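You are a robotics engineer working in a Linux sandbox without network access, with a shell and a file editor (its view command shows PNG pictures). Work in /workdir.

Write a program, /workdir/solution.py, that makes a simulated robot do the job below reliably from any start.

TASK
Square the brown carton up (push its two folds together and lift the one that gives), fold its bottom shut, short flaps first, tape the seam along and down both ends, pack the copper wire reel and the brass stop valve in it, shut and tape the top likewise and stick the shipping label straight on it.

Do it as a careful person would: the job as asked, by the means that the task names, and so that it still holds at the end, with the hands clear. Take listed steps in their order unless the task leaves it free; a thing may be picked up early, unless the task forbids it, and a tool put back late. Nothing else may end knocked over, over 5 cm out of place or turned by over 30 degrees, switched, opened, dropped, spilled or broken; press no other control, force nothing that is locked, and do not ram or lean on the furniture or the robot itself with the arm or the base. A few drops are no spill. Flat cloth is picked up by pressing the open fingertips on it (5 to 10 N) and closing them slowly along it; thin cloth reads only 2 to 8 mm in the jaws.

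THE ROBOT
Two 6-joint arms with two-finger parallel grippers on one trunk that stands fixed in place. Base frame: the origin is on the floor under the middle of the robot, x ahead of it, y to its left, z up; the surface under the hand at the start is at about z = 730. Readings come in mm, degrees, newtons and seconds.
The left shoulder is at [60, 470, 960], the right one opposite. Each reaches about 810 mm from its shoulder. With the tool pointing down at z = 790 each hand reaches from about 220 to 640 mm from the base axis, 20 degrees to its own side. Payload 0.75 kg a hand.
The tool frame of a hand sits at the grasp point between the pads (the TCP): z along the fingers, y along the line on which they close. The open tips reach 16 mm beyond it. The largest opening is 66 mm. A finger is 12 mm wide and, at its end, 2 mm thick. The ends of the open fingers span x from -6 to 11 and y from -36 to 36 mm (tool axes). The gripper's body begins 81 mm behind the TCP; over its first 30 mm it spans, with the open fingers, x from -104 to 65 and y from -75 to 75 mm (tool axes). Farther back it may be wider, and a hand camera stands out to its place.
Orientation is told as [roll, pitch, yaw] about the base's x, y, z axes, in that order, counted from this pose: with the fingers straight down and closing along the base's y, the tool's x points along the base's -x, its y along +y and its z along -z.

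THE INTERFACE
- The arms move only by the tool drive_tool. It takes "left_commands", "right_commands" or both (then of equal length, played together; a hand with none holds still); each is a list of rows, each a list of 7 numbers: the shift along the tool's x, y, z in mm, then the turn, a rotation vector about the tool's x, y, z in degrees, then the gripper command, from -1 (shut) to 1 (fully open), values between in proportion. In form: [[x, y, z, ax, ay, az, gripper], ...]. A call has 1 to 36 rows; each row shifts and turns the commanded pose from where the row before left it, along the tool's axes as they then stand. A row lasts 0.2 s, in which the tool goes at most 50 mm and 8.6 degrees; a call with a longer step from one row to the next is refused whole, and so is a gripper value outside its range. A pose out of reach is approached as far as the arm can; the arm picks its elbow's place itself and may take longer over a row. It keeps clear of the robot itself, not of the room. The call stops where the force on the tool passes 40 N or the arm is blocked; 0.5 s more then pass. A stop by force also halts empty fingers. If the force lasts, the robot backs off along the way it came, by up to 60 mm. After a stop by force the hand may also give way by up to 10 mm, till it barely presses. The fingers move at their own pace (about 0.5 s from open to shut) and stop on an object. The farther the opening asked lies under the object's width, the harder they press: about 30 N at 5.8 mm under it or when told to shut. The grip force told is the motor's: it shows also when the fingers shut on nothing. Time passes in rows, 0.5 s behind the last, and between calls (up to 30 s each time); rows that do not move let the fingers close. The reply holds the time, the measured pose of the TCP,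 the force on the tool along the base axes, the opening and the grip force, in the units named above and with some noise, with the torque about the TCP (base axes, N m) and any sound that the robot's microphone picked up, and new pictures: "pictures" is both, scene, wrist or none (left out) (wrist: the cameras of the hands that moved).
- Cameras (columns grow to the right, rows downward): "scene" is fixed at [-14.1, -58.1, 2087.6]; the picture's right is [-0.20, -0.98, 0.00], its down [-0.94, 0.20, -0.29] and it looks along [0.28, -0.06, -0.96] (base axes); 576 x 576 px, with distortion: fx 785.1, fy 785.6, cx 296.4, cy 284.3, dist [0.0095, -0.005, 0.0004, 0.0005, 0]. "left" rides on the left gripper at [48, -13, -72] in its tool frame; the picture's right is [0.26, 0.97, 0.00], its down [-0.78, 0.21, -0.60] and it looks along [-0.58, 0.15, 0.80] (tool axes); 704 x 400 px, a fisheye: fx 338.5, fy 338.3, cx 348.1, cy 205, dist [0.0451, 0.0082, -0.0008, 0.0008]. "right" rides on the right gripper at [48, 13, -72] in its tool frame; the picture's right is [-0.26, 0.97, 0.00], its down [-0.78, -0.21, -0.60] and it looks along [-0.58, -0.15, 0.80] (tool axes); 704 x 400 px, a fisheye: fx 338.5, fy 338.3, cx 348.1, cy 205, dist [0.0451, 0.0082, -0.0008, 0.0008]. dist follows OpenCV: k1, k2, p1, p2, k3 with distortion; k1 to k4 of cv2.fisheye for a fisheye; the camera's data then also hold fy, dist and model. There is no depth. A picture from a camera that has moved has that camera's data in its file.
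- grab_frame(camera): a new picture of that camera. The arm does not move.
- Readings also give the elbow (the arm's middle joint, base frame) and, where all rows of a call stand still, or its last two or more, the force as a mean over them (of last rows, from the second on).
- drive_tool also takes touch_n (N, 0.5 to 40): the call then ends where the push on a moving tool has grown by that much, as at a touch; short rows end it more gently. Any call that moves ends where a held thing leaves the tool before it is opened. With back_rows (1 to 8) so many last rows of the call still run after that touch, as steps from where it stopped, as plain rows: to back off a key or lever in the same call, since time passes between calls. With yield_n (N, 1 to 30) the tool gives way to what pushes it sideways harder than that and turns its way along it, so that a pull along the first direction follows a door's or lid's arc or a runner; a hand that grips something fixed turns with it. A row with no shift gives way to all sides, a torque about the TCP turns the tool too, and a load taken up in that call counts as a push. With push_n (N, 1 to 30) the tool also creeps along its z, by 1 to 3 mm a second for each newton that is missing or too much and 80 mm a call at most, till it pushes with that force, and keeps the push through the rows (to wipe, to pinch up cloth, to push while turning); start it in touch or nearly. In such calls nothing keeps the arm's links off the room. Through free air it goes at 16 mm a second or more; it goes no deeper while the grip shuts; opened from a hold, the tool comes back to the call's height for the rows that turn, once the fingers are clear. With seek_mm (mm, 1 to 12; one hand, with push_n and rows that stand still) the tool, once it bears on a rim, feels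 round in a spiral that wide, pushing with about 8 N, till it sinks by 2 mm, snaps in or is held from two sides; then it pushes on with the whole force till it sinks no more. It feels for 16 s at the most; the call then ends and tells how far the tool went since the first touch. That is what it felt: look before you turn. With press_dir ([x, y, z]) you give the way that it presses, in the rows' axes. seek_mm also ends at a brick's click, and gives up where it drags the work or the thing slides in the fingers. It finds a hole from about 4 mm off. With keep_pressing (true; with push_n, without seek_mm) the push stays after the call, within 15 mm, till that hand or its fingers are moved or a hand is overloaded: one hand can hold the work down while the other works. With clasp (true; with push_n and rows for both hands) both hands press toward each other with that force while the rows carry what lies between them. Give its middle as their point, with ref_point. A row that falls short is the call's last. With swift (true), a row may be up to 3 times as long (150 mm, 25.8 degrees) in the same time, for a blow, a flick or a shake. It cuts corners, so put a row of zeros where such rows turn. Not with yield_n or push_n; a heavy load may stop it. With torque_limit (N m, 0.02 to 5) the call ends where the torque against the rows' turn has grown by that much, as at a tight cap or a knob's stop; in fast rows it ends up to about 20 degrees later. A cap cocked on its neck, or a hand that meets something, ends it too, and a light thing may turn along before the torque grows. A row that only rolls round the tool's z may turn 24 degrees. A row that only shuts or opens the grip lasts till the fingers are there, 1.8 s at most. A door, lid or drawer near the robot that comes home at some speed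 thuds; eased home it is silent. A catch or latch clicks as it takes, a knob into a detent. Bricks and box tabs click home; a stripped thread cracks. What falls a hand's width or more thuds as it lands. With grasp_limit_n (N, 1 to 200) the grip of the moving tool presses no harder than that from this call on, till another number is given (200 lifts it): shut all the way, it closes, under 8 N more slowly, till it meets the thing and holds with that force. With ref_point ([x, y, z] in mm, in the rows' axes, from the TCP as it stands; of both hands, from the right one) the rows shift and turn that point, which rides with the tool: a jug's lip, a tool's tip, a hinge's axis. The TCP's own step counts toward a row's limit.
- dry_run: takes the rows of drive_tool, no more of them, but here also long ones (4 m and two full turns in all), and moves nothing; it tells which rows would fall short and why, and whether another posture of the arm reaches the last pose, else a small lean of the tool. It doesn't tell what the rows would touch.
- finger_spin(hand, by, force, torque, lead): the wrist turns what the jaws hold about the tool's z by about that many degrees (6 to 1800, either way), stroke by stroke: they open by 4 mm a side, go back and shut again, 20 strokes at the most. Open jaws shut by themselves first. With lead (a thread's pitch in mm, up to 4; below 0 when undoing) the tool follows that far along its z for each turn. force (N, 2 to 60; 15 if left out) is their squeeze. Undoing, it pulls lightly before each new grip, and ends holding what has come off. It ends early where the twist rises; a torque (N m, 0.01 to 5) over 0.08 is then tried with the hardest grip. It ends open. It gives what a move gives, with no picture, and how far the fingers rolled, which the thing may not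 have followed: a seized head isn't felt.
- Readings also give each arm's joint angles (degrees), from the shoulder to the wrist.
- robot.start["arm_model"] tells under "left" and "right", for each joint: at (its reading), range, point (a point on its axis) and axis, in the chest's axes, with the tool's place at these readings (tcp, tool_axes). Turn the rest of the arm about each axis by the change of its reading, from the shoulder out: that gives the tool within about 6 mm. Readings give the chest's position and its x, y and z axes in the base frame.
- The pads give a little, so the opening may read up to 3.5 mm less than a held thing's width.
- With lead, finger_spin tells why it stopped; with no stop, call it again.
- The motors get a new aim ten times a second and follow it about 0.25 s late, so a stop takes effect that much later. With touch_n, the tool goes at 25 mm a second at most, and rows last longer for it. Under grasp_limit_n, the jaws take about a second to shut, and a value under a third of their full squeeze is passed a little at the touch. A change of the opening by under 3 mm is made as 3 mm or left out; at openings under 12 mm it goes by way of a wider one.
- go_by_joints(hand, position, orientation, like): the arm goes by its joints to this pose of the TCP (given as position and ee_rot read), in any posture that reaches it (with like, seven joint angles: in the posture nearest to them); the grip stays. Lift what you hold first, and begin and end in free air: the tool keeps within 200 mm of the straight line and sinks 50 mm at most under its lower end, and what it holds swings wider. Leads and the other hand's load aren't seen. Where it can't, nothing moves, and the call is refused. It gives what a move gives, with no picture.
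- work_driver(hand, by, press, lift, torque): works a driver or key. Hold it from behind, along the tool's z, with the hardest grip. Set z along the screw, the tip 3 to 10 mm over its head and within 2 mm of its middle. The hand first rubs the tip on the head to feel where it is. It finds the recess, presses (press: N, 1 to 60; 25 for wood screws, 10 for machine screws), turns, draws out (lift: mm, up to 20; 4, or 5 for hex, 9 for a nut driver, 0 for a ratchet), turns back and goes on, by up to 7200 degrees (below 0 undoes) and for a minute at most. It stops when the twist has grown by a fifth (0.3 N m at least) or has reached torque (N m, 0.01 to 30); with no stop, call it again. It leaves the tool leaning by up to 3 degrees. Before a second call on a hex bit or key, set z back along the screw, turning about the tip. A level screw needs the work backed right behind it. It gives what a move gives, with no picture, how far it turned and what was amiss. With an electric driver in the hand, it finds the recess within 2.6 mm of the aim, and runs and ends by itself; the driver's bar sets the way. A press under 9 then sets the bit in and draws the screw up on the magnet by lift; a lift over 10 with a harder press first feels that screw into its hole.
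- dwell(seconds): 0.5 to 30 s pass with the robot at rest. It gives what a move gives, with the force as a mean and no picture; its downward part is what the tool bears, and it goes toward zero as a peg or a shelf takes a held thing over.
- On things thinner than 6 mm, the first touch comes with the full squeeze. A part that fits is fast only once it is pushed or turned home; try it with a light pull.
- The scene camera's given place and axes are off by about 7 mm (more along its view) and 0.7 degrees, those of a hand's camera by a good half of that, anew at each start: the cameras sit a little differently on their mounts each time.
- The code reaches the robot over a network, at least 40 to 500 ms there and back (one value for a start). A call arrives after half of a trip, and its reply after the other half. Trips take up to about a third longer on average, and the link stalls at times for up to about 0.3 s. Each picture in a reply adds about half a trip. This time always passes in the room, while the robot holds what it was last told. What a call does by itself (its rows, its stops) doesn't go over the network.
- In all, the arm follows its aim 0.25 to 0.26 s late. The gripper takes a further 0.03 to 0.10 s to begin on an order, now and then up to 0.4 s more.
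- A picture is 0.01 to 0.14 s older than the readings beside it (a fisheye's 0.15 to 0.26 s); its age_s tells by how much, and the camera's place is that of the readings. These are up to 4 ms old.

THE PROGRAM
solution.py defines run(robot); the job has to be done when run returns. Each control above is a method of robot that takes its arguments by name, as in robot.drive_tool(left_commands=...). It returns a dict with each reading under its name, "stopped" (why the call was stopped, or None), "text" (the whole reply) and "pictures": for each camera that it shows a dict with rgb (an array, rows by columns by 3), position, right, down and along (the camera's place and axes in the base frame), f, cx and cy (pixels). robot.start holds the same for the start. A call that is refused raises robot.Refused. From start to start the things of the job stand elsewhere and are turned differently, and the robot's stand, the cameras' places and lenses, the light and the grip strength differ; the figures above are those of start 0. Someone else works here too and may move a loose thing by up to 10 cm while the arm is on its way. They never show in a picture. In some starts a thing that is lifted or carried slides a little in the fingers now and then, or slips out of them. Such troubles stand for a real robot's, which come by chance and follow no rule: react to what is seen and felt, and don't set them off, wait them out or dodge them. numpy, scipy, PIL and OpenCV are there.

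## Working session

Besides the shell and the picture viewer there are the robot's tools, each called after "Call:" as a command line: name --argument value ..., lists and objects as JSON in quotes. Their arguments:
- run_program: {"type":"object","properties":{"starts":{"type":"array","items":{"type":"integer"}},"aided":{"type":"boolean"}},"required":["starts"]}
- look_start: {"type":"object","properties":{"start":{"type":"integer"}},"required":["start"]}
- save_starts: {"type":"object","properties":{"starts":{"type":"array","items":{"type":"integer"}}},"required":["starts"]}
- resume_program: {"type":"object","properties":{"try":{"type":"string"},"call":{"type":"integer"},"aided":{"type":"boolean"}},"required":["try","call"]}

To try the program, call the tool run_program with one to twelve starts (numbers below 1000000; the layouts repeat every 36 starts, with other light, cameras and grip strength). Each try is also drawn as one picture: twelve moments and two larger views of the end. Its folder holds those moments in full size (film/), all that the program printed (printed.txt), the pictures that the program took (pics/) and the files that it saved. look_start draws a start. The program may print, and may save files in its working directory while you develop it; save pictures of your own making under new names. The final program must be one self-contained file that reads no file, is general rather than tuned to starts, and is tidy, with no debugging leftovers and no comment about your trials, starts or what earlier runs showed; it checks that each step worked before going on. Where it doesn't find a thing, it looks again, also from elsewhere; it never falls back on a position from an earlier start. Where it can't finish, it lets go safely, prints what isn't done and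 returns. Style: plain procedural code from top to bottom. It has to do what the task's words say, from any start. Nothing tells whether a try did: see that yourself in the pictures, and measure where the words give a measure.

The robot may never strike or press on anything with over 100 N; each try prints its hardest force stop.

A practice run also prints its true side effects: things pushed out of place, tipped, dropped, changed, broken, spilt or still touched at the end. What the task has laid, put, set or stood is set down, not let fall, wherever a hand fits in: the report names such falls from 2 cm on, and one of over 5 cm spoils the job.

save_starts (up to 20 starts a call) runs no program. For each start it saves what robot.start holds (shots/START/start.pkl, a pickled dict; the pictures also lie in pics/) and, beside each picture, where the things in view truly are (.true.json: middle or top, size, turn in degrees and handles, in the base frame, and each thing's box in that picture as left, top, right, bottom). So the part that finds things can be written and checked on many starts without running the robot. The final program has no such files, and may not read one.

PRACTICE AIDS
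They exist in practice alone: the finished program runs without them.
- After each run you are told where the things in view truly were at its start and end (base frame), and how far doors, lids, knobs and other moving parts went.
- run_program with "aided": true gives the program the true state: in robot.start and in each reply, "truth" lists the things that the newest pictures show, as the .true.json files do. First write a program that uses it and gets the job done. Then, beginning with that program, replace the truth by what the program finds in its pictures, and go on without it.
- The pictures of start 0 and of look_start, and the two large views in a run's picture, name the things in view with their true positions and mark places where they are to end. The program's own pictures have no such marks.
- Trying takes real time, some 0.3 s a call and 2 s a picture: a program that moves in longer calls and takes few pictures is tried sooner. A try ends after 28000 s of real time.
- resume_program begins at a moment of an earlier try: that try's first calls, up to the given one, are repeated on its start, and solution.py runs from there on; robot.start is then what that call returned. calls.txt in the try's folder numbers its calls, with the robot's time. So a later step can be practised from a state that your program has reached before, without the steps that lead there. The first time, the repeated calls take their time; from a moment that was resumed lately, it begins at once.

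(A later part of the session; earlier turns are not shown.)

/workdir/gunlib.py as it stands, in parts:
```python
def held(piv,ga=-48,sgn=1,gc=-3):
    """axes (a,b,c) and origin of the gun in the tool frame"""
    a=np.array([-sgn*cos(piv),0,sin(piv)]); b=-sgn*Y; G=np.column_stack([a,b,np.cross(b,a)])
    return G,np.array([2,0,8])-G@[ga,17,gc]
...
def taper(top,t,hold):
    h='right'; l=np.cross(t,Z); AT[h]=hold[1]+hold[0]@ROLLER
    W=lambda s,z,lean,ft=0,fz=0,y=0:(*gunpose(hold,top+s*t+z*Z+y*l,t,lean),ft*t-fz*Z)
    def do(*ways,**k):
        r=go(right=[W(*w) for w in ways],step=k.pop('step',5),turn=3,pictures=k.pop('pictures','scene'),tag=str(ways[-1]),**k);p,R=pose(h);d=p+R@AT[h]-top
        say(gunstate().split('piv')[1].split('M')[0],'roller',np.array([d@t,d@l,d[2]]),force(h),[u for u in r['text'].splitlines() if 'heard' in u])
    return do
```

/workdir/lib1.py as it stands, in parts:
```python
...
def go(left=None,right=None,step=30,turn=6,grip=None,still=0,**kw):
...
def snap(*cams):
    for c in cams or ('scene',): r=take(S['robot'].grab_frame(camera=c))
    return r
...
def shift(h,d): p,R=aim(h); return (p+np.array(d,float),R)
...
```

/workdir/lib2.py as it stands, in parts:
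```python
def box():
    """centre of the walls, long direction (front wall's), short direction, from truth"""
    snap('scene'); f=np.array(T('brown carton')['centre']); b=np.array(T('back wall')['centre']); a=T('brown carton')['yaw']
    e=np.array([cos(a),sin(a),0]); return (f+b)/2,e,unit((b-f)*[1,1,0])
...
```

```bash
cd /workdir; cat col.py gunlib.py mk.sh last.sh fake.py mont.py
```

```text
def block(x0,x1,y0,y1,z0,z1,pitch=22):
    g=[np.linspace(a,b,int(np.ceil((b-a)/pitch))+1) for a,b in((x0,x1),(y0,y1),(z0,z1))]
    P=np.stack(np.meshgrid(*g),-1).reshape(-1,3)
    return P[((P==[x0,y0,z0])|(P==[x1,y1,z1])).any(1)]
BODY={h:np.vstack([block(-25,25,-76,76,-99,-73),block(44,65,13*-SIDE[h]-14,13*-SIDE[h]+14,-94,-72),block(-113,-60,-27,27,-138,-93),block(-60,-25,-20,20,-133,-85),block(-34,34,-34,34,-160,-100,34)]) for h in HANDS}
FINGER=np.array([[x,y,z] for z,x0,x1,t in((16,-3,8,2),(4,-7,12,6),(-10,-13,16,11),(-24,-18,21,16),(-38,-23,26,22),(-52,-28,30,27),(-66,-22,22,27)) for x in(x0,(x0+x1)/2,x1) for y in(0,t)],float)
WORLD={}; CARRIED={}
def outline(h,q,g=None,fingers=True):
    """points of hand and arm, and their radii"""
    pts,_,p,R=chain(h,q); f=FINGER+[0,16.5+16.5*(GRIP[h] if g is None else g),0]
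    P=np.vstack([BODY[h]]+[f,f*[1,-1,1]]*fingers+([CARRIED[h]] if h in CARRIED else []))@R.T+p
    A=np.vstack([np.linspace(pts[1],pts[2],7)[1:],np.linspace(pts[2],pts[4],9),[p-170*R[:,2]]])
    return np.vstack([P,A]),np.r_[np.zeros(len(P)),np.full(len(A),40.)]
def solid(centre,size,yaw=0,R=None): return (np.array(centre,float),rot(Z,yaw) if R is None else R,np.array(size,float)/2)
def gaps(P,r,boxes):
    out={}
    for n,(c,R,half) in boxes.items():
        d=np.abs((P-c)@R)-half; out[n]=(np.linalg.norm(np.maximum(d,0),axis=1)+np.minimum(d.max(1),0)-r).min()
    return out
def other(h): return HANDS[h=='left']
def arm_boxes(h,q):
    pts,_,p,R=chain(h,q); out={'fingers':solid(p+R@[0,0,-28],(56,90,90),R=R),'rail':solid(p+R@[20,0,-86],(90,152,28),R=R),'camera':solid(p+R@[-45,0,-115],(140,60,55),R=R),'wrist':solid(p+R@[0,0,-165],(76,76,130),R=R)}
    for n,a,b in(('forearm',pts[2],pts[4]),('upper arm',pts[1],pts[2])): out[n]=solid((a+b)/2,(70,70,np.linalg.norm(b-a)+60),R=frame(b-a,x=np.cross(b-a,Z)+1e-6))
    return out
def clearance(h,q,boxes=None,**kw): return min(gaps(*outline(h,q,**kw),WORLD if boxes is None else boxes).values())
def within(q): return q is not None and (q>LO).all() and (q<HI).all()
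def joint_line(h,a,b,step=42,turn=7.5):
    n=1
    while True:
        Q=list(np.linspace(a,b,n+1)); P=[fk(h,q) for q in Q]
        if all(nrows(u,v,step,turn)==1 for u,v in zip(P,P[1:])): return Q[1:]
        n+=1+n//8
def route(h,a,b,boxes,margin=30):
    """joint rows from a to b that keep clear of the boxes"""
    ends=[(outline(h,q)[0],clearance(h,q,boxes)) for q in(a,b)]
    def free(u,v):
        for q in np.linspace(u,v,int(np.abs(v-u).max()/4)+2):
            P,r=outline(h,q)
            if min(gaps(P,r,boxes).values())<min(margin,*[c-3+.15*np.linalg.norm(P-E,axis=1).max() for E,c in ends]): return False
        return True
    def around(q):
        p,R=fk(h,q); s=unit((shoulder(h)-p)*[1,1,0])
        C=[ik(h,p+d*k,R,q) for k in(50,100,160,230) for d in(Z,-R[:,2],unit(Z+s),s)]
        return [q]+[c for c in C if within(c) and np.abs(c-q).max()<70 and free(q,c)][:8]
    ways=[[a,b]]
    if not free(a,b):
        A,B=around(a),around(b); cost=lambda w:sum(np.abs((v-u)*[2,2,2,1,1,.5]).max() for u,v in zip(w,w[1:]))
        ways=[[a,u,v,b] for u in A for v in B]
        mids=[np.r_[q1,q2,q3,(a[3:]+b[3:])/2] for q1 in((a[0]+b[0])/2,(a[0]+b[0])/2-25) for q2,q3 in((-10,80),(-35,100))]
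        ways=sorted(ways,key=cost)+sorted(([a,u,m,v,b] for u in A[:5] for v in B[:5] for m in mids),key=cost)
        ways=(w for w in ways if all(free(u,v) for u,v in zip(w[1:-2],w[2:-1])))
    for w in ways: return [q for u,v in zip(w,w[1:]) if np.abs(u-v).max()>1e-6 for q in joint_line(h,u,v)] or [b]
    raise RuntimeError(f'no free way for the {h} hand')
def travel(left=None,right=None,grip=None,flip=False,**kw):
    G={h:(ik(h,np.array(w[0],float),w[1],flip=flip) if isinstance(w,tuple) else np.array(w,float)) for h,w in(('left',left),('right',right)) if w is not None}
    for h in G:
        if not within(G[h]): raise RuntimeError(f'out of reach for the {h} hand {G[h]}')
        g=gaps(*outline(h,G[h]),WORLD); n=min(g,key=g.get)
        if g[n]<8: say('  tight',h,n,round(g[n]))
    GRIP.update(grip or {})
    if len(G)==2:
        Q={h:route(h,AIM[h],G[h],WORLD) for h in G}; n=max(map(len,Q.values())); Q={h:Q[h]+Q[h][-1:]*(n-len(Q[h])) for h in Q}
        d=[clearance('left',a,arm_boxes('right',b)) for a,b in zip(Q['left'],Q['right'])]
        if min(d)>min(40,d[0]-3,d[-1]-3): return play(Q,F={h:[np.zeros(3)]*n for h in Q},**kw)
    for h in sorted(G,key=lambda h:-clearance(h,G[h],arm_boxes(other(h),AIM[other(h)]))):
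        Q=route(h,AIM[h],G[h],{**WORLD,**arm_boxes(other(h),AIM[other(h)])}); r=play({h:Q},F={h:[np.zeros(3)]*len(Q)},**kw)
    return r
def world():
    WORLD.clear(); WORLD['table']=solid((600,0,630),(900,3000,200)); WORLD['beam']=solid((0,0,770),(350,1400,112)); WORLD.update({h+' base':solid((60,470*SIDE[h],850),(190,190,100)) for h in HANDS})
    for n,t in S['truth'].items():
        if n in('label feeder','copper wire reel','brass stop valve','red tape gun') and not(n=='red tape gun' and 'right' in CARRIED): WORLD[n]=solid(t['centre'],t['size'],t['yaw'])
def tube(O,e,top=983): WORLD['carton']=solid([O[0],O[1],(730+top)/2],(250,158,top-730),azim(e))
def held(piv,ga=-48,sgn=1,gc=-3):
    """axes (a,b,c) and origin of the gun in the tool frame"""
    a=np.array([-sgn*cos(piv),0,sin(piv)]); b=-sgn*Y; G=np.column_stack([a,b,np.cross(b,a)])
    return G,np.array([2,0,8])-G@[ga,17,gc]
ROLLER=np.array([141,50,-1.])
def gunpose(hold,p,t,lean):
    """tool pose that puts the roller's middle at p, to roll along t, the handle leading by lean"""
    a=-cos(lean)*Z-sin(lean)*t; b=cos(lean)*t-sin(lean)*Z; R=np.column_stack([a,b,np.cross(b,a)])@hold[0].T
    return (p-R@(hold[1]+hold[0]@ROLLER),R)
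def gunstate():
    t=T('red tape gun'); p,R=pose('right'); c=R.T@(t['centre']-p); h=R.T@(t['handles'][0]-p); d=c-h
    return f"      gun t{t['tilt']} {t['foot_top_z']} tool: c{c} h{h} piv {np.degrees(np.arctan2(d[2],-d[0])):.1f} turn {np.degrees(np.arctan2(d[1],np.hypot(d[0],d[2])))-10.2:.1f} w{S['r']['right_gripper_width']} M{S['r']['right_ft_torque']}"
def about(P,c,axis,deg,d=0): M=rot(axis,deg); return (c+M@(P[0]-c)+d,M@P[1])
def taper(top,t,hold):
    h='right'; l=np.cross(t,Z); AT[h]=hold[1]+hold[0]@ROLLER
    W=lambda s,z,lean,ft=0,fz=0,y=0:(*gunpose(hold,top+s*t+z*Z+y*l,t,lean),ft*t-fz*Z)
    def do(*ways,**k):
        r=go(right=[W(*w) for w in ways],step=k.pop('step',5),turn=3,pictures=k.pop('pictures','scene'),tag=str(ways[-1]),**k);p,R=pose(h);d=p+R@AT[h]-top
        say(gunstate().split('piv')[1].split('M')[0],'roller',np.array([d@t,d@l,d[2]]),force(h),[u for u in r['text'].splitlines() if 'heard' in u])
    return do
cat lib1.py kin.py "$@" > solution.py
R=$(ls -d runs/* | tail -1); echo $R; cat $R/say.txt | cut -c1-${1:-230}
"""python3 fake.py START | RUN CALLINDEX : plays solution.py on an ideal robot, to catch errors"""
import sys,os,pickle,json,numpy as np
ns={};exec(open('/workdir/solution.py').read(),ns)
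from scipy.spatial.transform import Rotation as Rot
if len(sys.argv)==2:
    st=pickle.load(open(f'/workdir/shots/{sys.argv[1]}/start.pkl','rb'));from truths import truth
    t=truth(int(sys.argv[1]));st['truth']=list(t.values()) if isinstance(t,dict) else t
else:
    L=pickle.load(open(f'/workdir/runs/{sys.argv[1]}/log.pkl','rb'));k=int(sys.argv[2]);st=dict(L[k]);tr={}
    for r in L[:k+1 if k>=0 else None]:
        for t in r.get('truth') or []: tr[t['name']]=t
    j=k
    while 'left_position' not in L[j]: j-=1
    st=dict(L[j]);st['truth']=list(tr.values());st['pictures']={}
class Fake:
    start=st
    def __init__(s):
        s.r=dict(st);s.p={h:(st['cmd'][h] if st.get('cmd') else (np.array(st[h+'_position']),ns['rpy'](*st[h+'_ee_rot']))) for h in('left','right')}
    def drive_tool(s,**a):
        for h in s.p:
            for row in a.get(h+'_commands',[]):
                p,R=s.p[h];s.p[h]=(p+R@row[:3],R@Rot.from_rotvec(row[3:6],degrees=True).as_matrix())
                q=ns['ik'](h,*s.p[h],ns['joints'](s.r,h))
                if q is not None: s.r[h+'_joint angles']=[q[0],q[1],0,*q[2:]]
                s.r[h+'_position']=list(s.p[h][0]);s.r[h+'_ee_rot']=list(ns['eul'](s.p[h][1]));s.r[h+'_gripper_width']=33+33*row[6]
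        s.r['time_s']=round(s.r['time_s']+.5+.2*len(a.get('left_commands') or a.get('right_commands')),1);s.r['stopped']=None;s.r['text']=''
        return dict(s.r)
    def grab_frame(s,**a): return dict(s.r)
    def go_by_joints(s,hand,position,orientation,like=None): s.p[hand]=(np.array(position),ns['rpy'](*orientation));return dict(s.r)
    def dwell(s,**a): return dict(s.r)
os.makedirs('/tmp/fake',exist_ok=True);os.chdir('/tmp/fake');open('say.txt','w')
ns['run'](Fake());L=open('say.txt').read().splitlines();print('FAKE',len(L),'lines; last:',*[l[:200] for l in L[-2:]],sep='\n')
import sys
from PIL import Image, ImageDraw
def mont(files,out,cols=2,scale=1,rot=False,crop=None):
    ims=[Image.open(f).convert('RGB') for f in files]
    if crop: ims=[i.crop(crop) for i in ims]
    ims=[i.rotate(180) if (rot and i.size[0]==704) else i for i in ims]
    ims=[i.resize((int(i.size[0]*scale),int(i.size[1]*scale)),Image.LANCZOS) for i in ims]
    w=max(i.size[0] for i in ims);h=max(i.size[1] for i in ims)
    W=Image.new('RGB',(w*cols,h*((len(ims)+cols-1)//cols)))
    for k,i in enumerate(ims):
        ImageDraw.Draw(i).text((3,3),files[k].split('/')[-1],fill=(0,255,255))
        W.paste(i,((k%cols)*w,(k//cols)*h))
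    W.save(out)
if __name__=='__main__':
    import argparse
    a=argparse.ArgumentParser();a.add_argument('f',nargs='+');a.add_argument('-o',default='v/m.png');a.add_argument('-c',type=int,default=2);a.add_argument('-s',type=float,default=1);a.add_argument('-r',action='store_true');a.add_argument('-k',default=None)
    a=a.parse_args();mont(a.f,a.o,a.c,a.s,a.r,tuple(map(int,a.k.split(','))) if a.k else None)
```

```bash
cd /workdir; for f in e12 e17 e21 e23 e24 e25 e26 e27 e28 e29; do echo "=== $f"; cat $f.py; done
```

```text
=== e12
def main(robot):
    t=T('brown carton'); a=t['yaw']; u=np.array([cos(a),sin(a),0]); v=np.cross(Z,u)
    c=np.array([*t['centre'][:2],TABLE]); A=c-110*u+7*Z; C=c+260*u+9.5*Z
    def hands(M,e,n,gap,bl,br):
        RL=frame(cos(bl)*e-sin(bl)*n,x=-sin(bl)*e-cos(bl)*n);RR=frame(-cos(br)*e-sin(br)*n,x=sin(br)*e-cos(br)*n)
        return (M-e*gap/2-RL@[-3,0,16],RL),(M+e*gap/2-RR@[-3,0,16],RR)
    diag=lambda th:np.sqrt(220**2+150**2+2*220*150*cos(th))
    def report():
        pl,Rl=pose('left');pr,Rr=pose('right');d=np.linalg.norm(pl+Rl@[-3,0,16]-pr-Rr@[-3,0,16]);say(f'      gap {d:.1f} diag {diag(T("left wall")["now"]):.1f} th {T("left wall")["now"]}')
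    M=(A+C)/2-6*v
    goj(*hands(M+130*Z,u,Z,390,65,65),grip={'left':0.2,'right':0.2},pictures='both')
    go(*hands(M+25*Z,u,Z,388,65,65),step=20)
    go(*hands(M,u,Z,384,65,65),step=6)
    go(*hands(M,u,Z,350,65,65),step=4,lead=False)
    def path(rows,**kw):
        W=[]
        for th,od,el,h,roll,bl,br,dx in rows:
            Rr=rot(-u,roll); e=cos(el)*u+sin(el)*Z; n=Rr@(cos(el)*Z-sin(el)*u)
            W.append(hands(M+h*Z+dx*X,e,n,diag(th)-2*od,bl,br))
        go([w[0] for w in W],[w[1] for w in W],**kw);report()
    path([(2,27,0,0,0,65,65,0)],step=4,lead=False)
    path([(10,27,4,14,0,65,65,0),(20,26,9,28,0,65,65,0)],step=4,lead=False)
    path([(40,22,16,50,0,65,65,0),(60,16,24,68,0,60,65,0)],step=8,pictures='both')
    path([(70,14,15,100,0,45,55,-20),(75,13,0,150,0,30,35,-50)],step=12,turn=4,pictures='both')
    path([(75,13,0,170,45,25,25,-70),(75,13,0,150,90,20,20,-80)],step=12,turn=4,pictures='both')
    path([(75,13,0,126,90,20,20,-80),(100,11,0,126,90,20,20,-80)],step=8,pictures='both')
    for th in (110,120,130):
        path([(th,10,0,126,90,20,20,-80)],step=6,still=3)
    for th in (115,100,90):
        path([(th,6,0,119,90,20,20,-80)],step=6,still=2)
    path([(70,0,0,119,90,20,20,-80)],step=6,still=3,pictures='both')
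    for i in range(2): take(robot.dwell(seconds=10));say(state())
=== e17
def main(robot):
    GRIP['left']=GRIP['right']=.2
    def hands(M,e,n,gap,bl,br):
        RL=frame(cos(bl)*e-sin(bl)*n,x=-sin(bl)*e-cos(bl)*n);RR=frame(-cos(br)*e-sin(br)*n,x=sin(br)*e-cos(br)*n)
        return (M-e*gap/2-RL@[-3,0,16],RL),(M+e*gap/2-RR@[-3,0,16],RR)
    diag=lambda th:np.sqrt(220**2+150**2+2*220*150*cos(th))
    def report():
        pl,Rl=pose('left');pr,Rr=pose('right');a=pl+Rl@[-3,0,16];b=pr+Rr@[-3,0,16];O=(np.array(T('brown carton')['centre'])+T('back wall')['centre'])/2
        say(f'      gap {np.linalg.norm(a-b):.1f} diag {diag(T("left wall")["now"]):.1f} th {T("left wall")["now"]} box-mid {O-(a+b)/2}')
    def path(rows,**kw):
        W=[]
        for th,od,x,y,h,roll,yaw,bl,br in rows:
            e=dirn(yaw); n=rot(-e,roll)@Z
            W.append(hands(np.array([x,y,738.+h]),e,n,diag(th)-2*od,bl,br))
        go([w[0] for w in W],[w[1] for w in W],pictures='scene',**kw);report()
    path([(100,8,400,-55,180,0,-90,20,20),(135,8,390,-55,200,0,-90,15,15)],step=10,turn=4)
    path([(135,22,390,-55,235,0,-90,15,15)],step=8,turn=4)
    path([(135,22,390,-55,235,45,-90,10,10)],step=12,turn=5)
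    path([(135,22,390,-55,235,90,-90,5,5)],step=12,turn=5)
    take(robot.dwell(seconds=8));snap('scene');report()
    path([(135,22,400,-70,170,90,-127,-20,5)],step=12,turn=5)
    path([(135,22,400,-70,121,90,-127,-20,5)],step=6,turn=5)
    for th in (130,110,90,70):
        path([(th,0,400,-70,119,90,-127,-20,5)],step=8)
    path([(50,0,400,-70,119,90,-127,-20,5)],step=10)
    O,e,s=box(); say(O,azim(e),azim(s))
=== e21
def main(robot):
    O,e,s=box(); world(); tube(O,e); h='right'
    def hook(H,u,ph,r,el,off=0,F=(0,0)):
        d=cos(ph)*Z+sin(ph)*u; n=sin(ph)*Z-cos(ph)*u
        z=-cos(el)*u-sin(el)*Z; x=np.cross(Z,u); x=x if x[1]<0 else -x
        R=frame(z,x=x); a=el-20; fl=-cos(a)*u-sin(a)*Z
        if ph<90-a: p=H+76*d+2*n+(76-r)*fl+off*(cos(a)*Z-sin(a)*u)
        else: p=H+r*d+(2+off)*n
        p=p+2*(-sin(el)*u+cos(el)*Z)
        return (p-R@[2,0,16],R,-F[0]*Z+F[1]*u)
    def step(*a,**k):
        go(right=hook(H,u,*a,**k),step=5,turn=4,still=2,pictures='scene',tag=str(a))
    H,u=hinge('left bottom flap')
    go(left=shift("left",[0,30,60]),right=shift("right",[0,-40,40]))
    travel(left=(np.array([330,250,1000.]),rpy(0,0,0)))
    travel(right=hook(H,u,0,58,50,65)[:2],grip={"right":-1})
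    step(0,58,50,8)
    step(0,58,50,0,(3,1))
    step(10,58,50,0,(4,2))
    step(20,58,50,0,(5,2))
    step(35,58,55,0,(6,2))
    step(50,58,65,0,(6,2))
    step(70,58,72,0,(7,1))
    step(90,58,75,0,(8,0))
    take(robot.dwell(seconds=2));say(force(h))
    for ph in (80,70,60,50,40): step(ph,58,75,0)
    for ph in (60,80,100,115,125): step(ph,45,78,0,(10,-2*(ph>100)))
    for ph in (110,90,80,70,60,50): step(ph,45,75,0)
=== e23
def main(robot):
    O,e,s=box(); world(); tube(O,e); h='right'
    go(right=shift(h,[-20,0,90]))
    H,u=hinge('right bottom flap')
    def step(*a,**k):
        go(right=hook(H,u,*a,side=-1),step=8,turn=4,pictures='scene',tag=str(a))
    travel(right=hook(H,u,0,58,55,65,side=-1)[:2])
    step(0,58,55,8)
    go(right=[hook(H,u,*a,side=-1) for a in[(0,58,55,0,(3,1)),(15,58,55,0,(5,1)),(30,58,55,0,(6,1)),(50,58,65,0,(6,1)),(70,52,75,0,(7,0)),(90,45,85,0,(8,0))]],step=6,pictures='scene')
    for ph in(110,125,135): step(ph,40,90,0,(10,0))
    go(right=[hook(H,u,ph,40,90,side=-1) for ph in(110,90,70)]+[hook(H,u,70,40,90,100,side=-1)],step=15,pictures='scene')
    O,e,s=box(); tube(O,e)
    if e[0]<0: e=-e
    l=np.cross(Z,e); a=azim(e); H=O*[1,1,0]+907*Z
    def longs(th,r,off,f=0):
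        out=[]
        for sg in(1,-1):
            d=cos(th)*Z-sin(th)*sg*l; n=sin(th)*Z+cos(th)*sg*l
            out.append((*stick(H+sg*77*l+r*d+(2+off)*n,a-90*sg,30),-f*n))
        return out
    travel(*[w[:2] for w in longs(0,58,40)],grip={'left':0,'right':0})
    go(*longs(0,58,6),step=8,pictures='both')
    for th,f in((10,2),(20,3),(30,4),(45,5),(60,6),(75,7),(90,8),(90,11)):
        go(*longs(th,58,0,f),step=5,pictures='both' if f>10 else 'scene')
    for th in(75,55,40):
        go(*longs(th,58,0),step=8,pictures='scene')
    go(*longs(40,58,50),pictures='both')
=== e24
def main(robot):
    O,e,s=box(); world(); tube(O,e); h='right'
    H,u=hinge('right bottom flap')
    go(right=straddle(H,u,-40,52,66,-1),grip={h:1},pictures='scene')
    go(right=straddle(H,u,22,50,66,-1,8),step=8,pictures='scene')
    for w in(40,30,22,16):
        go(right=straddle(H,u,25,w-2,w,-1,8),grip={h:jaws(w)},step=4,still=3,pictures='scene'); say(S['r']['right_gripper_force'])
        take(robot.dwell(seconds=3)); snap('scene'); say(state())
        go(right=straddle(H,u,22,50,66,-1,4),grip={h:1},step=8); go(right=straddle(H,u,-25,52,66,-1),step=10,still=3,pictures='scene')
        if T('right bottom flap')['now']>86: break
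        go(right=straddle(H,u,22,50,66,-1,8),step=8)
    go(right=straddle(H,u,-125,52,66,-1))
    O,e,s=box(); tube(O,e)
    if e[0]<0: e=-e
    travel(*[w[:2] for w in longs(O,e,0,58,40)],grip={'left':0,'right':0})
    go(*longs(O,e,0,58,6),step=8,pictures='both')
    for th,f in((10,2),(20,3),(30,4),(45,5),(60,6),(75,7),(90,8),(90,11)):
        go(*longs(O,e,th,58,0,f),step=5,pictures='both' if f>10 else 'scene')
        if T('front bottom flap')['now']<th-20: return
    for th in(75,55,40):
        go(*longs(O,e,th,58,0),step=8,pictures='scene')
    go(*longs(O,e,40,58,50),pictures='both')
=== e25
def main(robot):
    O,e,s=box(); world(); tube(O,e,960); h='right'
    if e[0]<0: e=-e
    t=-e; l=np.cross(Z,e)
    g=T('red tape gun'); o=np.array(g['centre']); a=dirn(g['yaw']); b=np.cross(a,Z); hold=held(0,-38,1,-3)
    R=np.column_stack([a,b,Z])@hold[0].T; P=(o-R@hold[1],R)
    top=O*[1,1,0]+909*Z
    travel(right=(P[0]+90*Z,R),left=stick(top+60*t-28*l+75*Z,azim(-l),30),grip={h:.3,'left':-1})
    go(right=(P[0]+25*Z,R));go(right=P,step=8,pictures='wrist')
    go(grip={h:-1},still=4,pictures='wrist');say(gunstate())
    N=o+141*a+60*b-29*Z
    LOAD[h]=(2.,np.array([0,0,8.]))
    go(right=[about(P,N,a,k) for k in(10,20,30,40,55)],turn=4,pictures='wrist');say(gunstate())
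    LOAD[h]=(4.3,hold[1]+hold[0]@[20,8,-3])
    go(right=[about(P,N,a,65,30*Z),about(P,N,a,90,120*Z)],step=15,turn=4,pictures='wrist');say(gunstate())
    W=lambda s,z,lean,F=np.zeros(3):(*gunpose(hold,top+s*t+z*Z,t,lean),F)
    p,R=W(-170,20,15)[:2]
    go(right=[(np.array([430,-340,1000.]),W(0,0,60)[1]),(p*[1,0,1]-250*Y,R),(p,R)],step=25,pictures='both');say(gunstate())
    for ph,f in((50,0),(65,4),(80,8),(90,14)):
        go(left=(*stick(top+60*t-(77-64*sin(ph))*l+(64*cos(ph)+5)*Z,azim(-l),30),-f*Z),step=8,pictures='scene')
    go(right=W(-150,-55,15),step=10,pictures='both');say(gunstate())
=== e26
def main(robot):
    O,e,s=box(); h='right'
    if e[0]<0: e=-e
    t=-e; l=np.cross(Z,e); hold=held(0,-38,1,-3); top=O*[1,1,0]+909*Z
    W=lambda s,z,lean,ft=0,fz=0:(*gunpose(hold,top+s*t+z*Z,t,lean),ft*t-fz*Z)
    def do(*ways,**k):
        r=go(right=[W(*w) for w in ways],step=5,turn=3,pictures=k.pop('pictures','both'),tag=str(ways[-1]),**k);say(gunstate())
        x=[u for u in r['text'].splitlines() if 'sound' in u.lower() or 'hear' in u.lower()]
        if x: say(x)
        x=[u for u in r['truth'] if 'tape' in u['name'] and 'gun' not in u['name']]
        if x: say(x)
    do((-135,-55,15))
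    do((-126.5,-55,15,3),still=2)
    do((-126.5,-30,18,3))
    do((-126.5,0,22,3))
    do((-123,9,26,2,3),(-114,12.5,30,0,6))
    do((-80,12.5,40,0,8))
    go(left=[shift('left',10*Z),shift('left',40*Z+60*l),shift('left',60*Z+120*l)],pictures='both')
    do((0,12.5,55,0,8));snap('left')
    do((100,12.5,55,0,8));snap('left')
=== e27
def main(robot):
    O,e,s=box(); h='right'
    if e[0]<0: e=-e
    t=-e; l=np.cross(Z,e); hold=held(0,-38,1,-3); top=O*[1,1,0]+909*Z; AT[h]=hold[1]+hold[0]@ROLLER
    W=lambda s,z,lean,ft=0,fz=0:(*gunpose(hold,top+s*t+z*Z,t,lean),ft*t-fz*Z)
    def do(*ways,**k):
        r=go(right=[W(*w) for w in ways],step=k.pop('step',5),turn=3,pictures=k.pop('pictures','scene'),tag=str(ways[-1]),**k);p,R=pose(h);d=p+R@AT[h]-top;say(gunstate(),'roller',np.array([d@t,d@l,d[2]]))
        x=[u for u in r['text'].splitlines() if 'sound' in u.lower() or 'hear' in u.lower()]
        if x: say(x)
    do((-135,-55,10))
    do((-126.5,-55,10,2),still=2)
    do((-126.5,-55,10,5),still=4)
    do((-126.5,-15,10,5))
    do((-126.5,-15,10,0),(-150,10,10))
    do((-150,50,30),step=10)
    do((-90,30,30),step=10)
    do((-90,12.5,30,0,4))
    do((-90,12.5,30,0,12),still=4)
    do((-50,12.5,30,0,12))
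    do((-50,12.5,30),(-50,50,30))
    do((-50,70,55),step=10)
=== e28
def main(robot):
    O,e,s=box()
    if e[0]<0: e=-e
    do=taper(O*[1,1,0]+909*Z,-e,held(0,-38,1,-3))
    for k in range(1,9): do((-150,10+5*k,10+2.5*k),step=3)
    do((-130,50,30));do((-90,40,30));do((-90,12.5,30,0,8));do((-60,12.5,30,0,8));do((-60,60,55))
=== e29
def main(robot):
    O,e,s=box()
    if e[0]<0: e=-e
    do=taper(O*[1,1,0]+909*Z,-e,held(0,-38,1,-3))
    for st in(10,20):
        do((-150,-15,10),pictures=None);do((-150,10,10),pictures=None);do((-150,50,30),step=st,pictures=None)
        do((-150,-55,10),step=st,pictures=None)
    do((-135,-55,10),(-126.5,-55,10,5),still=3,pictures=None)
    do((-126.5,-15,10,5),pictures=None)
    do((-126.5,-15,10,0),(-150,10,10),pictures=None)
    do((-150,30,10),step=10,pictures=None)
    do((-150,50,10),step=20,pictures=None)
    do((-150,50,30),step=10,pictures=None)
    do((-150,10,10),step=5,pictures=None)
    do((-150,50,30),step=10)
    do((-150,10,10),step=5)
    do((-145,-10,10),step=5)
    do((-140,-32,10),step=5)
```

View /workdir/start0/pics/000_scene.png

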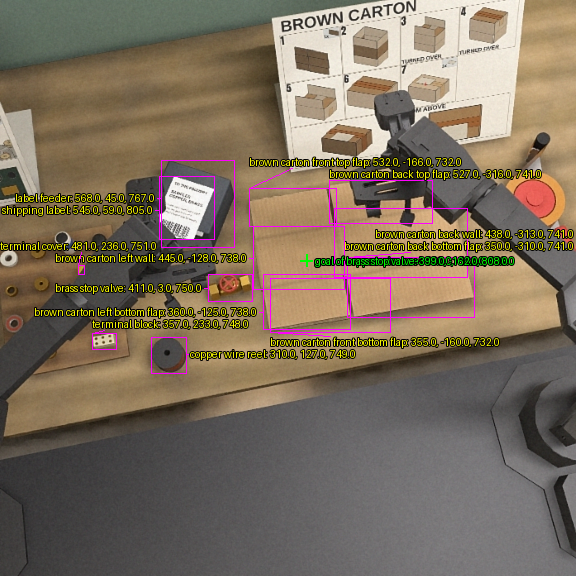

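```bash
cd /workdir; cat > e30.py <<'E'
def main(robot):
    O,e,s=box()
    if e[0]<0: e=-e
    l=np.cross(Z,e)
    do=taper(O*[1,1,0]+909*Z,-e,held(0,-38,1,-3))
    do((-135,-55,10),(-126.5,-55,10,5),still=3,pictures=None)
    do((-126.5,-10,12,5),pictures=None)
    do((-127,2,14,1),(-124,11,17),(-116,16,20),(-104,16,25),step=3)
    do((-100,12.5,27,0,5),(-60,12.5,35,0,8),step=5)
    do((-30,12.5,42,0,8),step=5)
    go(left=[shift('left',10*Z),shift('left',40*Z+60*l),shift('left',60*Z+140*l)],pictures='both')
    do((40,12.5,55,0,8),step=6)
    do((105,12.5,55,0,8),step=6);snap('left')
    do((114,12.5,55,0,3),(123,9,55,-1,1),(126.5,0,55,-3),(126.5,-15,55,-5),step=3)
    do((126.5,-50,55,-5),step=4,pictures='both');snap('left')
    for ln in(50,45,40,35,30,25):
        do((126.5,-50,ln,-5),step=4)
    do((160,-50,25),step=3,pictures='both');snap('left')
    do((170,20,25),step=5,pictures='both');snap('left')
E
sh mk.sh lib2.py col.py gunlib.py e30.py; ls runs | tail -8; python3 fake.py 039_start1 -1
```

```text
036_start2
037_start1
038_start1
039_start1
040_start1
041_start1
042_start1
043_start1
FAKE
36
lines; last:
#22 263.2 (170, 20, 25) |r [ 181. -106. 1103.] e[-1. -0. 20.] f[-1.2 -2.8  8.1] w0  bb=90 fb=83 ft=8 lb=90 lw=90 rb=90 rton[385.   3. 856.]y-173t90 rw=90
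 -1.1 turn -12.1 w0.0  roller [165.   8.  42.] [ 6.  2. -4.] []
```

Call:
resume_program --try "runs/039_start1" --call 107 --aided true

```text
start 1: the program ran to its end; ended at 270 s after 23 calls; force stops 0; side effects: carton gun is still touched; picture: runs/044_start1/film.png
truly, at the start (base frame, mm): brown carton middle [470.0, 20.0, 732.0], turned -90.0 degrees; copper wire reel middle [317.0, 237.0, 749.0], turned 128.0 degrees; brown carton inside top [425.0, 20.0, 808.0], turned -90.0 degrees; brass stop valve middle [433.0, 316.0, 750.0], turned -51.0 degrees; shipping label middle [565.0, 255.0, 805.0], turned -90.0 degrees; brown carton front bottom flap middle [381.0, 20.0, 732.0], turned to 0.0 degrees (shut 90.0, open 0.0); brown carton left bottom flap middle [385.0, 55.0, 738.0], turned to 0.0 degrees (shut 90.0, open 0.0); brown carton back bottom flap middle [381.0, -130.0, 741.0], turned to 0.0 degrees (shut 90.0, open 0.0); brown carton left wall middle [470.0, 55.0, 738.0], turned to 2.0 degrees (shut 90.0, open 0.0); brown carton back wall middle [470.0, -130.0, 741.0], turned to 178.0 degrees (shut 90.0, open 0.0); terminal block middle [407.0, 433.0, 748.0], turned -90.0 degrees; terminal cover middle [531.0, 436.0, 751.0], turned -90.0 degrees; brown carton left top flap middle [555.0, 55.0, 738.0], turned to 0.0 degrees (shut 90.0, open 0.0); brown carton front top flap middle [559.0, 20.0, 732.0], turned to 0.0 degrees (shut 90.0, open 0.0); shaft cap middle [469.0, 475.0, 746.0], turned -90.0 degrees; label feeder middle [591.0, 255.0, 767.0], turned -90.0 degrees
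truly, at the end (base frame, mm): brown carton middle [417.0, 2.0, 856.0], turned -174.0 degrees; copper wire reel middle [317.0, 237.0, 749.0], turned 128.0 degrees; brown carton inside top [425.0, -74.0, 901.0], turned -174.0 degrees; brass stop valve middle [433.0, 316.0, 750.0], turned -51.0 degrees; shipping label middle [565.0, 255.0, 805.0], turned -90.0 degrees; red tape gun middle [215.0, -101.0, 1074.0], turned 9.0 degrees; brown carton front bottom flap middle [421.0, -36.0, 908.0], turned to 88.7 degrees (shut 90.0, open 0.0); brown carton right bottom flap middle [352.0, -82.0, 903.0], turned to 89.8 degrees (shut 90.0, open 0.0); brown carton right wall middle [314.0, -87.0, 856.0], turned to 89.6 degrees (shut 90.0, open 0.0); brown carton back bottom flap middle [429.0, -113.0, 907.0], turned to 90.1 degrees (shut 90.0, open 0.0); brown carton left bottom flap middle [498.0, -66.0, 903.0], turned to 89.8 degrees (shut 90.0, open 0.0); brown carton front top flap middle [417.0, 1.0, 768.0], turned to 1.3 degrees (shut 90.0, open 0.0); brown carton right top flap middle [314.0, -87.0, 772.0], turned to -0.0 degrees (shut 90.0, open 0.0); brown carton back wall middle [433.0, -150.0, 856.0], turned to 90.4 degrees (shut 90.0, open 0.0); brown carton left wall middle [536.0, -62.0, 856.0], turned to 89.6 degrees (shut 90.0, open 0.0); brown carton back top flap middle [433.0, -150.0, 768.0], turned to 1.1 degrees (shut 90.0, open 0.0)
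truly, parts that move: brown carton front bottom flap turns from 90 (shut) to 0 (open) degrees: 0 at the start, 0 to 88.7 on the way, 88.7 at the end; brown carton left bottom flap turns from 90 (shut) to 0 (open) degrees: 0 at the start, 0 to 90.1 on the way, 89.8 at the end; brown carton back bottom flap turns from 90 (shut) to 0 (open) degrees: 0 at the start, 0 to 90.3 on the way, 90.1 at the end; brown carton left wall turns from 90 (shut) to 0 (open) degrees: 2 at the start, 2 to 89.6 on the way, 89.6 at the end; brown carton back wall turns from 90 (shut) to 0 (open) degrees: 178 at the start, 90.4 to 178 on the way, 90.4 at the end; brown carton left top flap turns from 90 (shut) to 0 (open) degrees: 0 at the start, 0 to 0 on the way, 0 at the end; brown carton front top flap turns from 90 (shut) to 0 (open) degrees: 0 at the start, 0 to 8.2 on the way, 1.3 at the end; brown carton right bottom flap turns from 90 (shut) to 0 (open) degrees: 90 at the start, 89.8 to 90.1 on the way, 89.8 at the end
```

```bash
cd /workdir; sh last.sh 200
```

```text
runs/044_start1
resumed from /workdir/runs/039_start1/log.pkl
#2 219.2 (-126.5, -55, 10, 5) |r [ 522.  -64. 1034.] e[-2.  2. -4.] f[4.2 0.2 1. ] w22  bb=90 fb=83 ft=8 lb=90 lw=90 rb=90 rton[385.   3. 856.]y-173t90 rw=90
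 0.2 turn 1.6 w21.7  roller [-120.    3.  -59.] [15.  5. -8.] []
#3 221.9 (-126.5, -10, 12, 5) |r [ 516.  -65. 1079.] e[-3.  2. -3.] f[4.7 0.9 1.7] w22  bb=90 fb=83 ft=8 lb=90 lw=90 rb=90 rton[385.   3. 856.]y-173t90 rw=90
 0.4 turn 1.5 w21.7  roller [-120.    3.  -13.] [ 7.  2. -9.] ['heard: rip']
#4 227.8 (-104, 16, 25) |r [ 453.  -72. 1099.] e[ 3. -2.  3.] f[ 0.4 -0.7  2.1] w22  bb=90 fb=83 ft=8 lb=90 lw=90 rb=90 rton[385.   3. 856.]y-173t90 rw=90
 0.4 turn 0.8 w21.7  roller [-110.   -1.   20.] [11.  3. -5.] ['heard: rip']
#5 231.7 (-60, 12.5, 35, 0, 8) |r [ 380.  -81. 1085.] e[ 2. -2. -5.] f[ 0.7 -0.8  5. ] w23  bb=90 bt=4 fb=89 ft=4 lb=90 lw=90 rb=90 rton[386.  -3. 856.]y-173t90 rw=90
 1.3 turn 6.0 w22.9  roller [-60.  -5.   7.] [7. 2. 0.] ['heard: rip, rip']
#6 234.7 (-30, 12.5, 42, 0, 8) |r [ 331.  -87. 1075.] e[ 4. -4. -6.] f[-0.1 -2.5  8.1] w23  bb=90 bt=4 fb=89 ft=4 lb=90 lw=90 rb=90 rton[386.  -3. 856.]y-173t90 rw=90
 1.9 turn 6.1 w22.9  roller [-31.  -7.   4.] [ 6.  3. -0.] ['heard: rip, rip']
#7 237.8  |l [320.  45. 984.] e[-1.  2. -2.] f[ 2.9 -5.8 -3. ] w0  bb=90 fb=89 ft=4 lb=90 lw=90 rb=90 rton[385.  -2. 856.]y-173t90 rw=90
#8 242.2 (40, 12.5, 55, 0, 8) |r [ 230. -100. 1050.] e[ 1. -1. -8.] f[1.2 0.7 5.1] w23  bb=90 fb=89 ft=4 lb=90 lw=90 rb=90 rton[385.  -2. 856.]y-173t90 rw=90
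 2.1 turn 6.4 w22.9  roller [43. -4.  1.] [ 4.  3. -1.] ['heard: rip, rip']
#9 245.2 (105, 12.5, 55, 0, 8) |r [ 165. -108. 1050.] e[ 0. -1. -8.] f[3.7 6.5 1.8] w23  bb=90 fb=89 ft=4 lb=90 lw=90 rb=90 rton[385.  -2. 856.]y-173t90 rw=90
 1.4 turn 6.7 w22.9  roller [109.  -4.   0.] [ 4.  2. -2.] ['heard: rip, rip']
#11 249.6 (126.5, -15, 55, -5) |r [ 144. -110. 1023.] e[11. -1.  2.] f[-0.   1.3 -0.8] w22  bb=90 bt=1 fb=89 ft=1 lb=90 lw=90 rb=90 rton[404.   1. 856.]y-173t90 rw=90
 0.2 turn -0.2 w21.7  roller [110.  -6.  -8.] [ 0.  0. -1.] []
#12 252.1 (126.5, -50, 55, -5) |r [ 144. -110.  988.] e[12. -1.  2.] f[-0.7  0.1 -0.3] w22  bb=90 bt=1 fb=89 ft=1 lb=90 lw=90 rb=90 rton[405.   1. 856.]y-173t90 rw=90
 0.2 turn 0.1 w21.7  roller [109.  -6. -42.] [-1.  2. -0.] []
#14 254.0 (126.5, -50, 50, -5) |r [ 156. -109.  998.] e[11. -1.  2.] f[-1.8 -1.2  1.9] w22  bb=90 bt=1 fb=89 ft=1 lb=90 lw=90 rb=90 rton[406.   1. 856.]y-173t90 rw=90
 0.2 turn -0.2 w21.7  roller [108.  -6. -42.] [ -0.   0. -11.] []
#15 255.5 (126.5, -50, 45, -5) |r [ 168. -107. 1007.] e[12. -1.  3.] f[-0.5  0.7 -0.3] w22  bb=90 bt=1 fb=89 ft=1 lb=90 lw=90 rb=90 rton[407.   1. 856.]y-173t90 rw=90
 0.5 turn -0.3 w21.7  roller [107.  -6. -41.] [ -0.   0. -10.] []
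#16 257.2 (126.5, -50, 40, -5) |r [ 181. -106. 1016.] e[12. -1.  4.] f[-1.   0.3  1.2] w22  bb=90 bt=1 fb=89 ft=1 lb=90 lw=90 rb=90 rton[410.   2. 856.]y-173t90 rw=90
 0.4 turn 0.2 w21.7  roller [105.  -5. -39.] [-1. -0. -8.] []
#17 258.8 (126.5, -50, 35, -5) |r [ 195. -104. 1023.] e[11. -2.  4.] f[-0.7  0.8  1.4] w22  bb=90 bt=1 fb=89 ft=1 lb=90 lw=90 rb=90 rton[411.   2. 856.]y-173t90 rw=90
 0.1 turn -0.8 w21.7  roller [104.  -5. -40.] [-3. -2. -3.] []
#18 260.3 (126.5, -50, 30, -5) |r [ 210. -102. 1029.] e[12. -3.  2.] f[-0.9 -0.1  3.4] w22  bb=90 bt=1 fb=89 ft=1 lb=90 lw=90 rb=90 rton[414.   2. 856.]y-173t90 rw=90
 0.5 turn -0.4 w21.7  roller [103.  -6. -43.] [-4. -3. -4.] ['heard: snap']
#19 261.9 (126.5, -50, 25, -5) |r [ 225. -100. 1033.] e[12. -3.  3.] f[-1.3 -1.7  2.9] w22  bb=90 bt=1 fb=89 ft=1 lb=90 lw=90 rb=90 rton[417.   2. 856.]y-174t90 rw=90
 0.6 turn 0.1 w21.7  roller [103.  -5. -43.] [-4. -3. -3.] []
#20 265.0 (160, -50, 25) |r [ 191. -104. 1033.] e[-0.  0. -2.] f[-0.2  0.7  1.5] w22  bb=90 bt=1 fb=89 ft=1 lb=90 lw=90 rb=90 rton[417.   2. 856.]y-174t90 rw=90
 0.2 turn -0.1 w21.7  roller [161.   1. -52.] [ 5.  6. -8.] []
#22 269.1 (170, 20, 25) |r [ 181. -106. 1103.] e[ 0.  0. -1.] f[-0.4  0.   3.1] w22  bb=90 bt=1 fb=89 ft=1 lb=90 lw=90 rb=90 rton[417.   2. 856.]y-174t90 rw=90
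 0.7 turn 0.0 w21.7  roller [172.   1.  18.] [  1.   1. -10.] []
```

```bash
cd /workdir; ls runs/044_start1 runs/044_start1/pics runs/044_start1/film
```

```text
runs/044_start1:
calls.txt
film
film.png
log.pkl
pics
printed.txt
say.txt
solution.py

runs/044_start1/film:
00_214s.png
01_217s.png
02_228s.png
03_235s.png
04_242s.png
05_250s.png
06_252s.png
07_256s.png
08_259s.png
09_262s.png
10_265s.png
11_270s.png

runs/044_start1/pics:
144_right.json
144_right.png
144_scene.json
144_scene.png
145_scene.json
145_scene.png
148_scene.json
148_scene.png
149_scene.json
149_scene.png
150_scene.json
150_scene.png
151_left.json
151_left.png
151_scene.json
151_scene.png
152_scene.json
152_scene.png
153_scene.json
153_scene.png
154_left.json
154_left.png
155_scene.json
155_scene.png
156_right.json
156_right.png
156_scene.json
156_scene.png
157_left.json
157_left.png
158_scene.json
158_scene.png
159_scene.json
159_scene.png
160_scene.json
160_scene.png
161_scene.json
161_scene.png
162_scene.json
162_scene.png
163_scene.json
163_scene.png
164_right.json
164_right.png
164_scene.json
164_scene.png
165_left.json
165_left.png
166_right.json
166_right.png
166_scene.json
166_scene.png
167_left.json
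167_left.png
```

View /workdir/runs/044_start1/film.png

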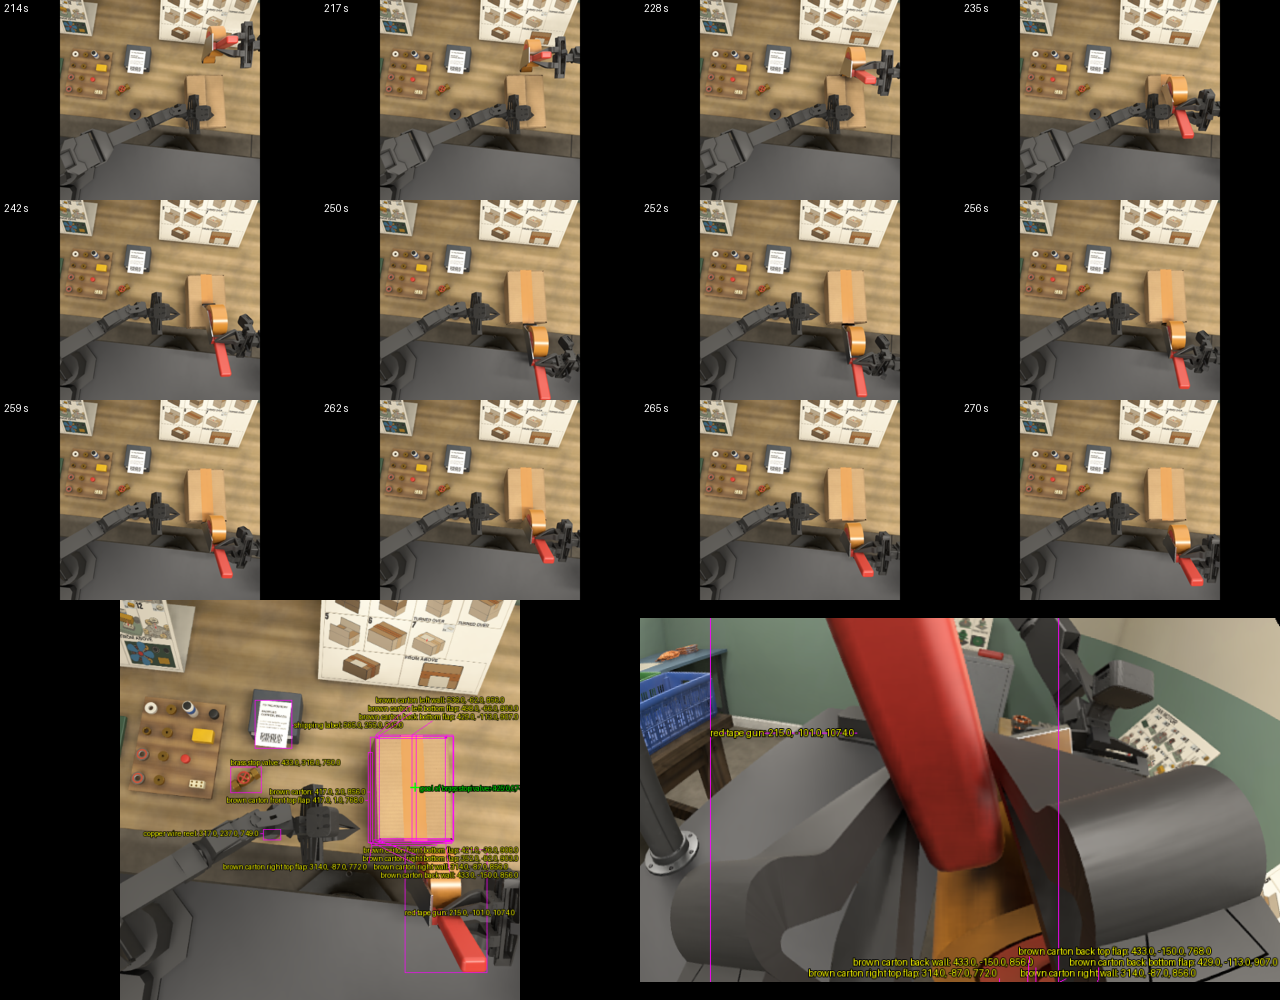

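```bash
cd /workdir; P=runs/044_start1/pics; python3 mont.py $P/154_left.png $P/157_left.png $P/165_left.png $P/167_left.png -r -c 2
```

```text
(no output)
```

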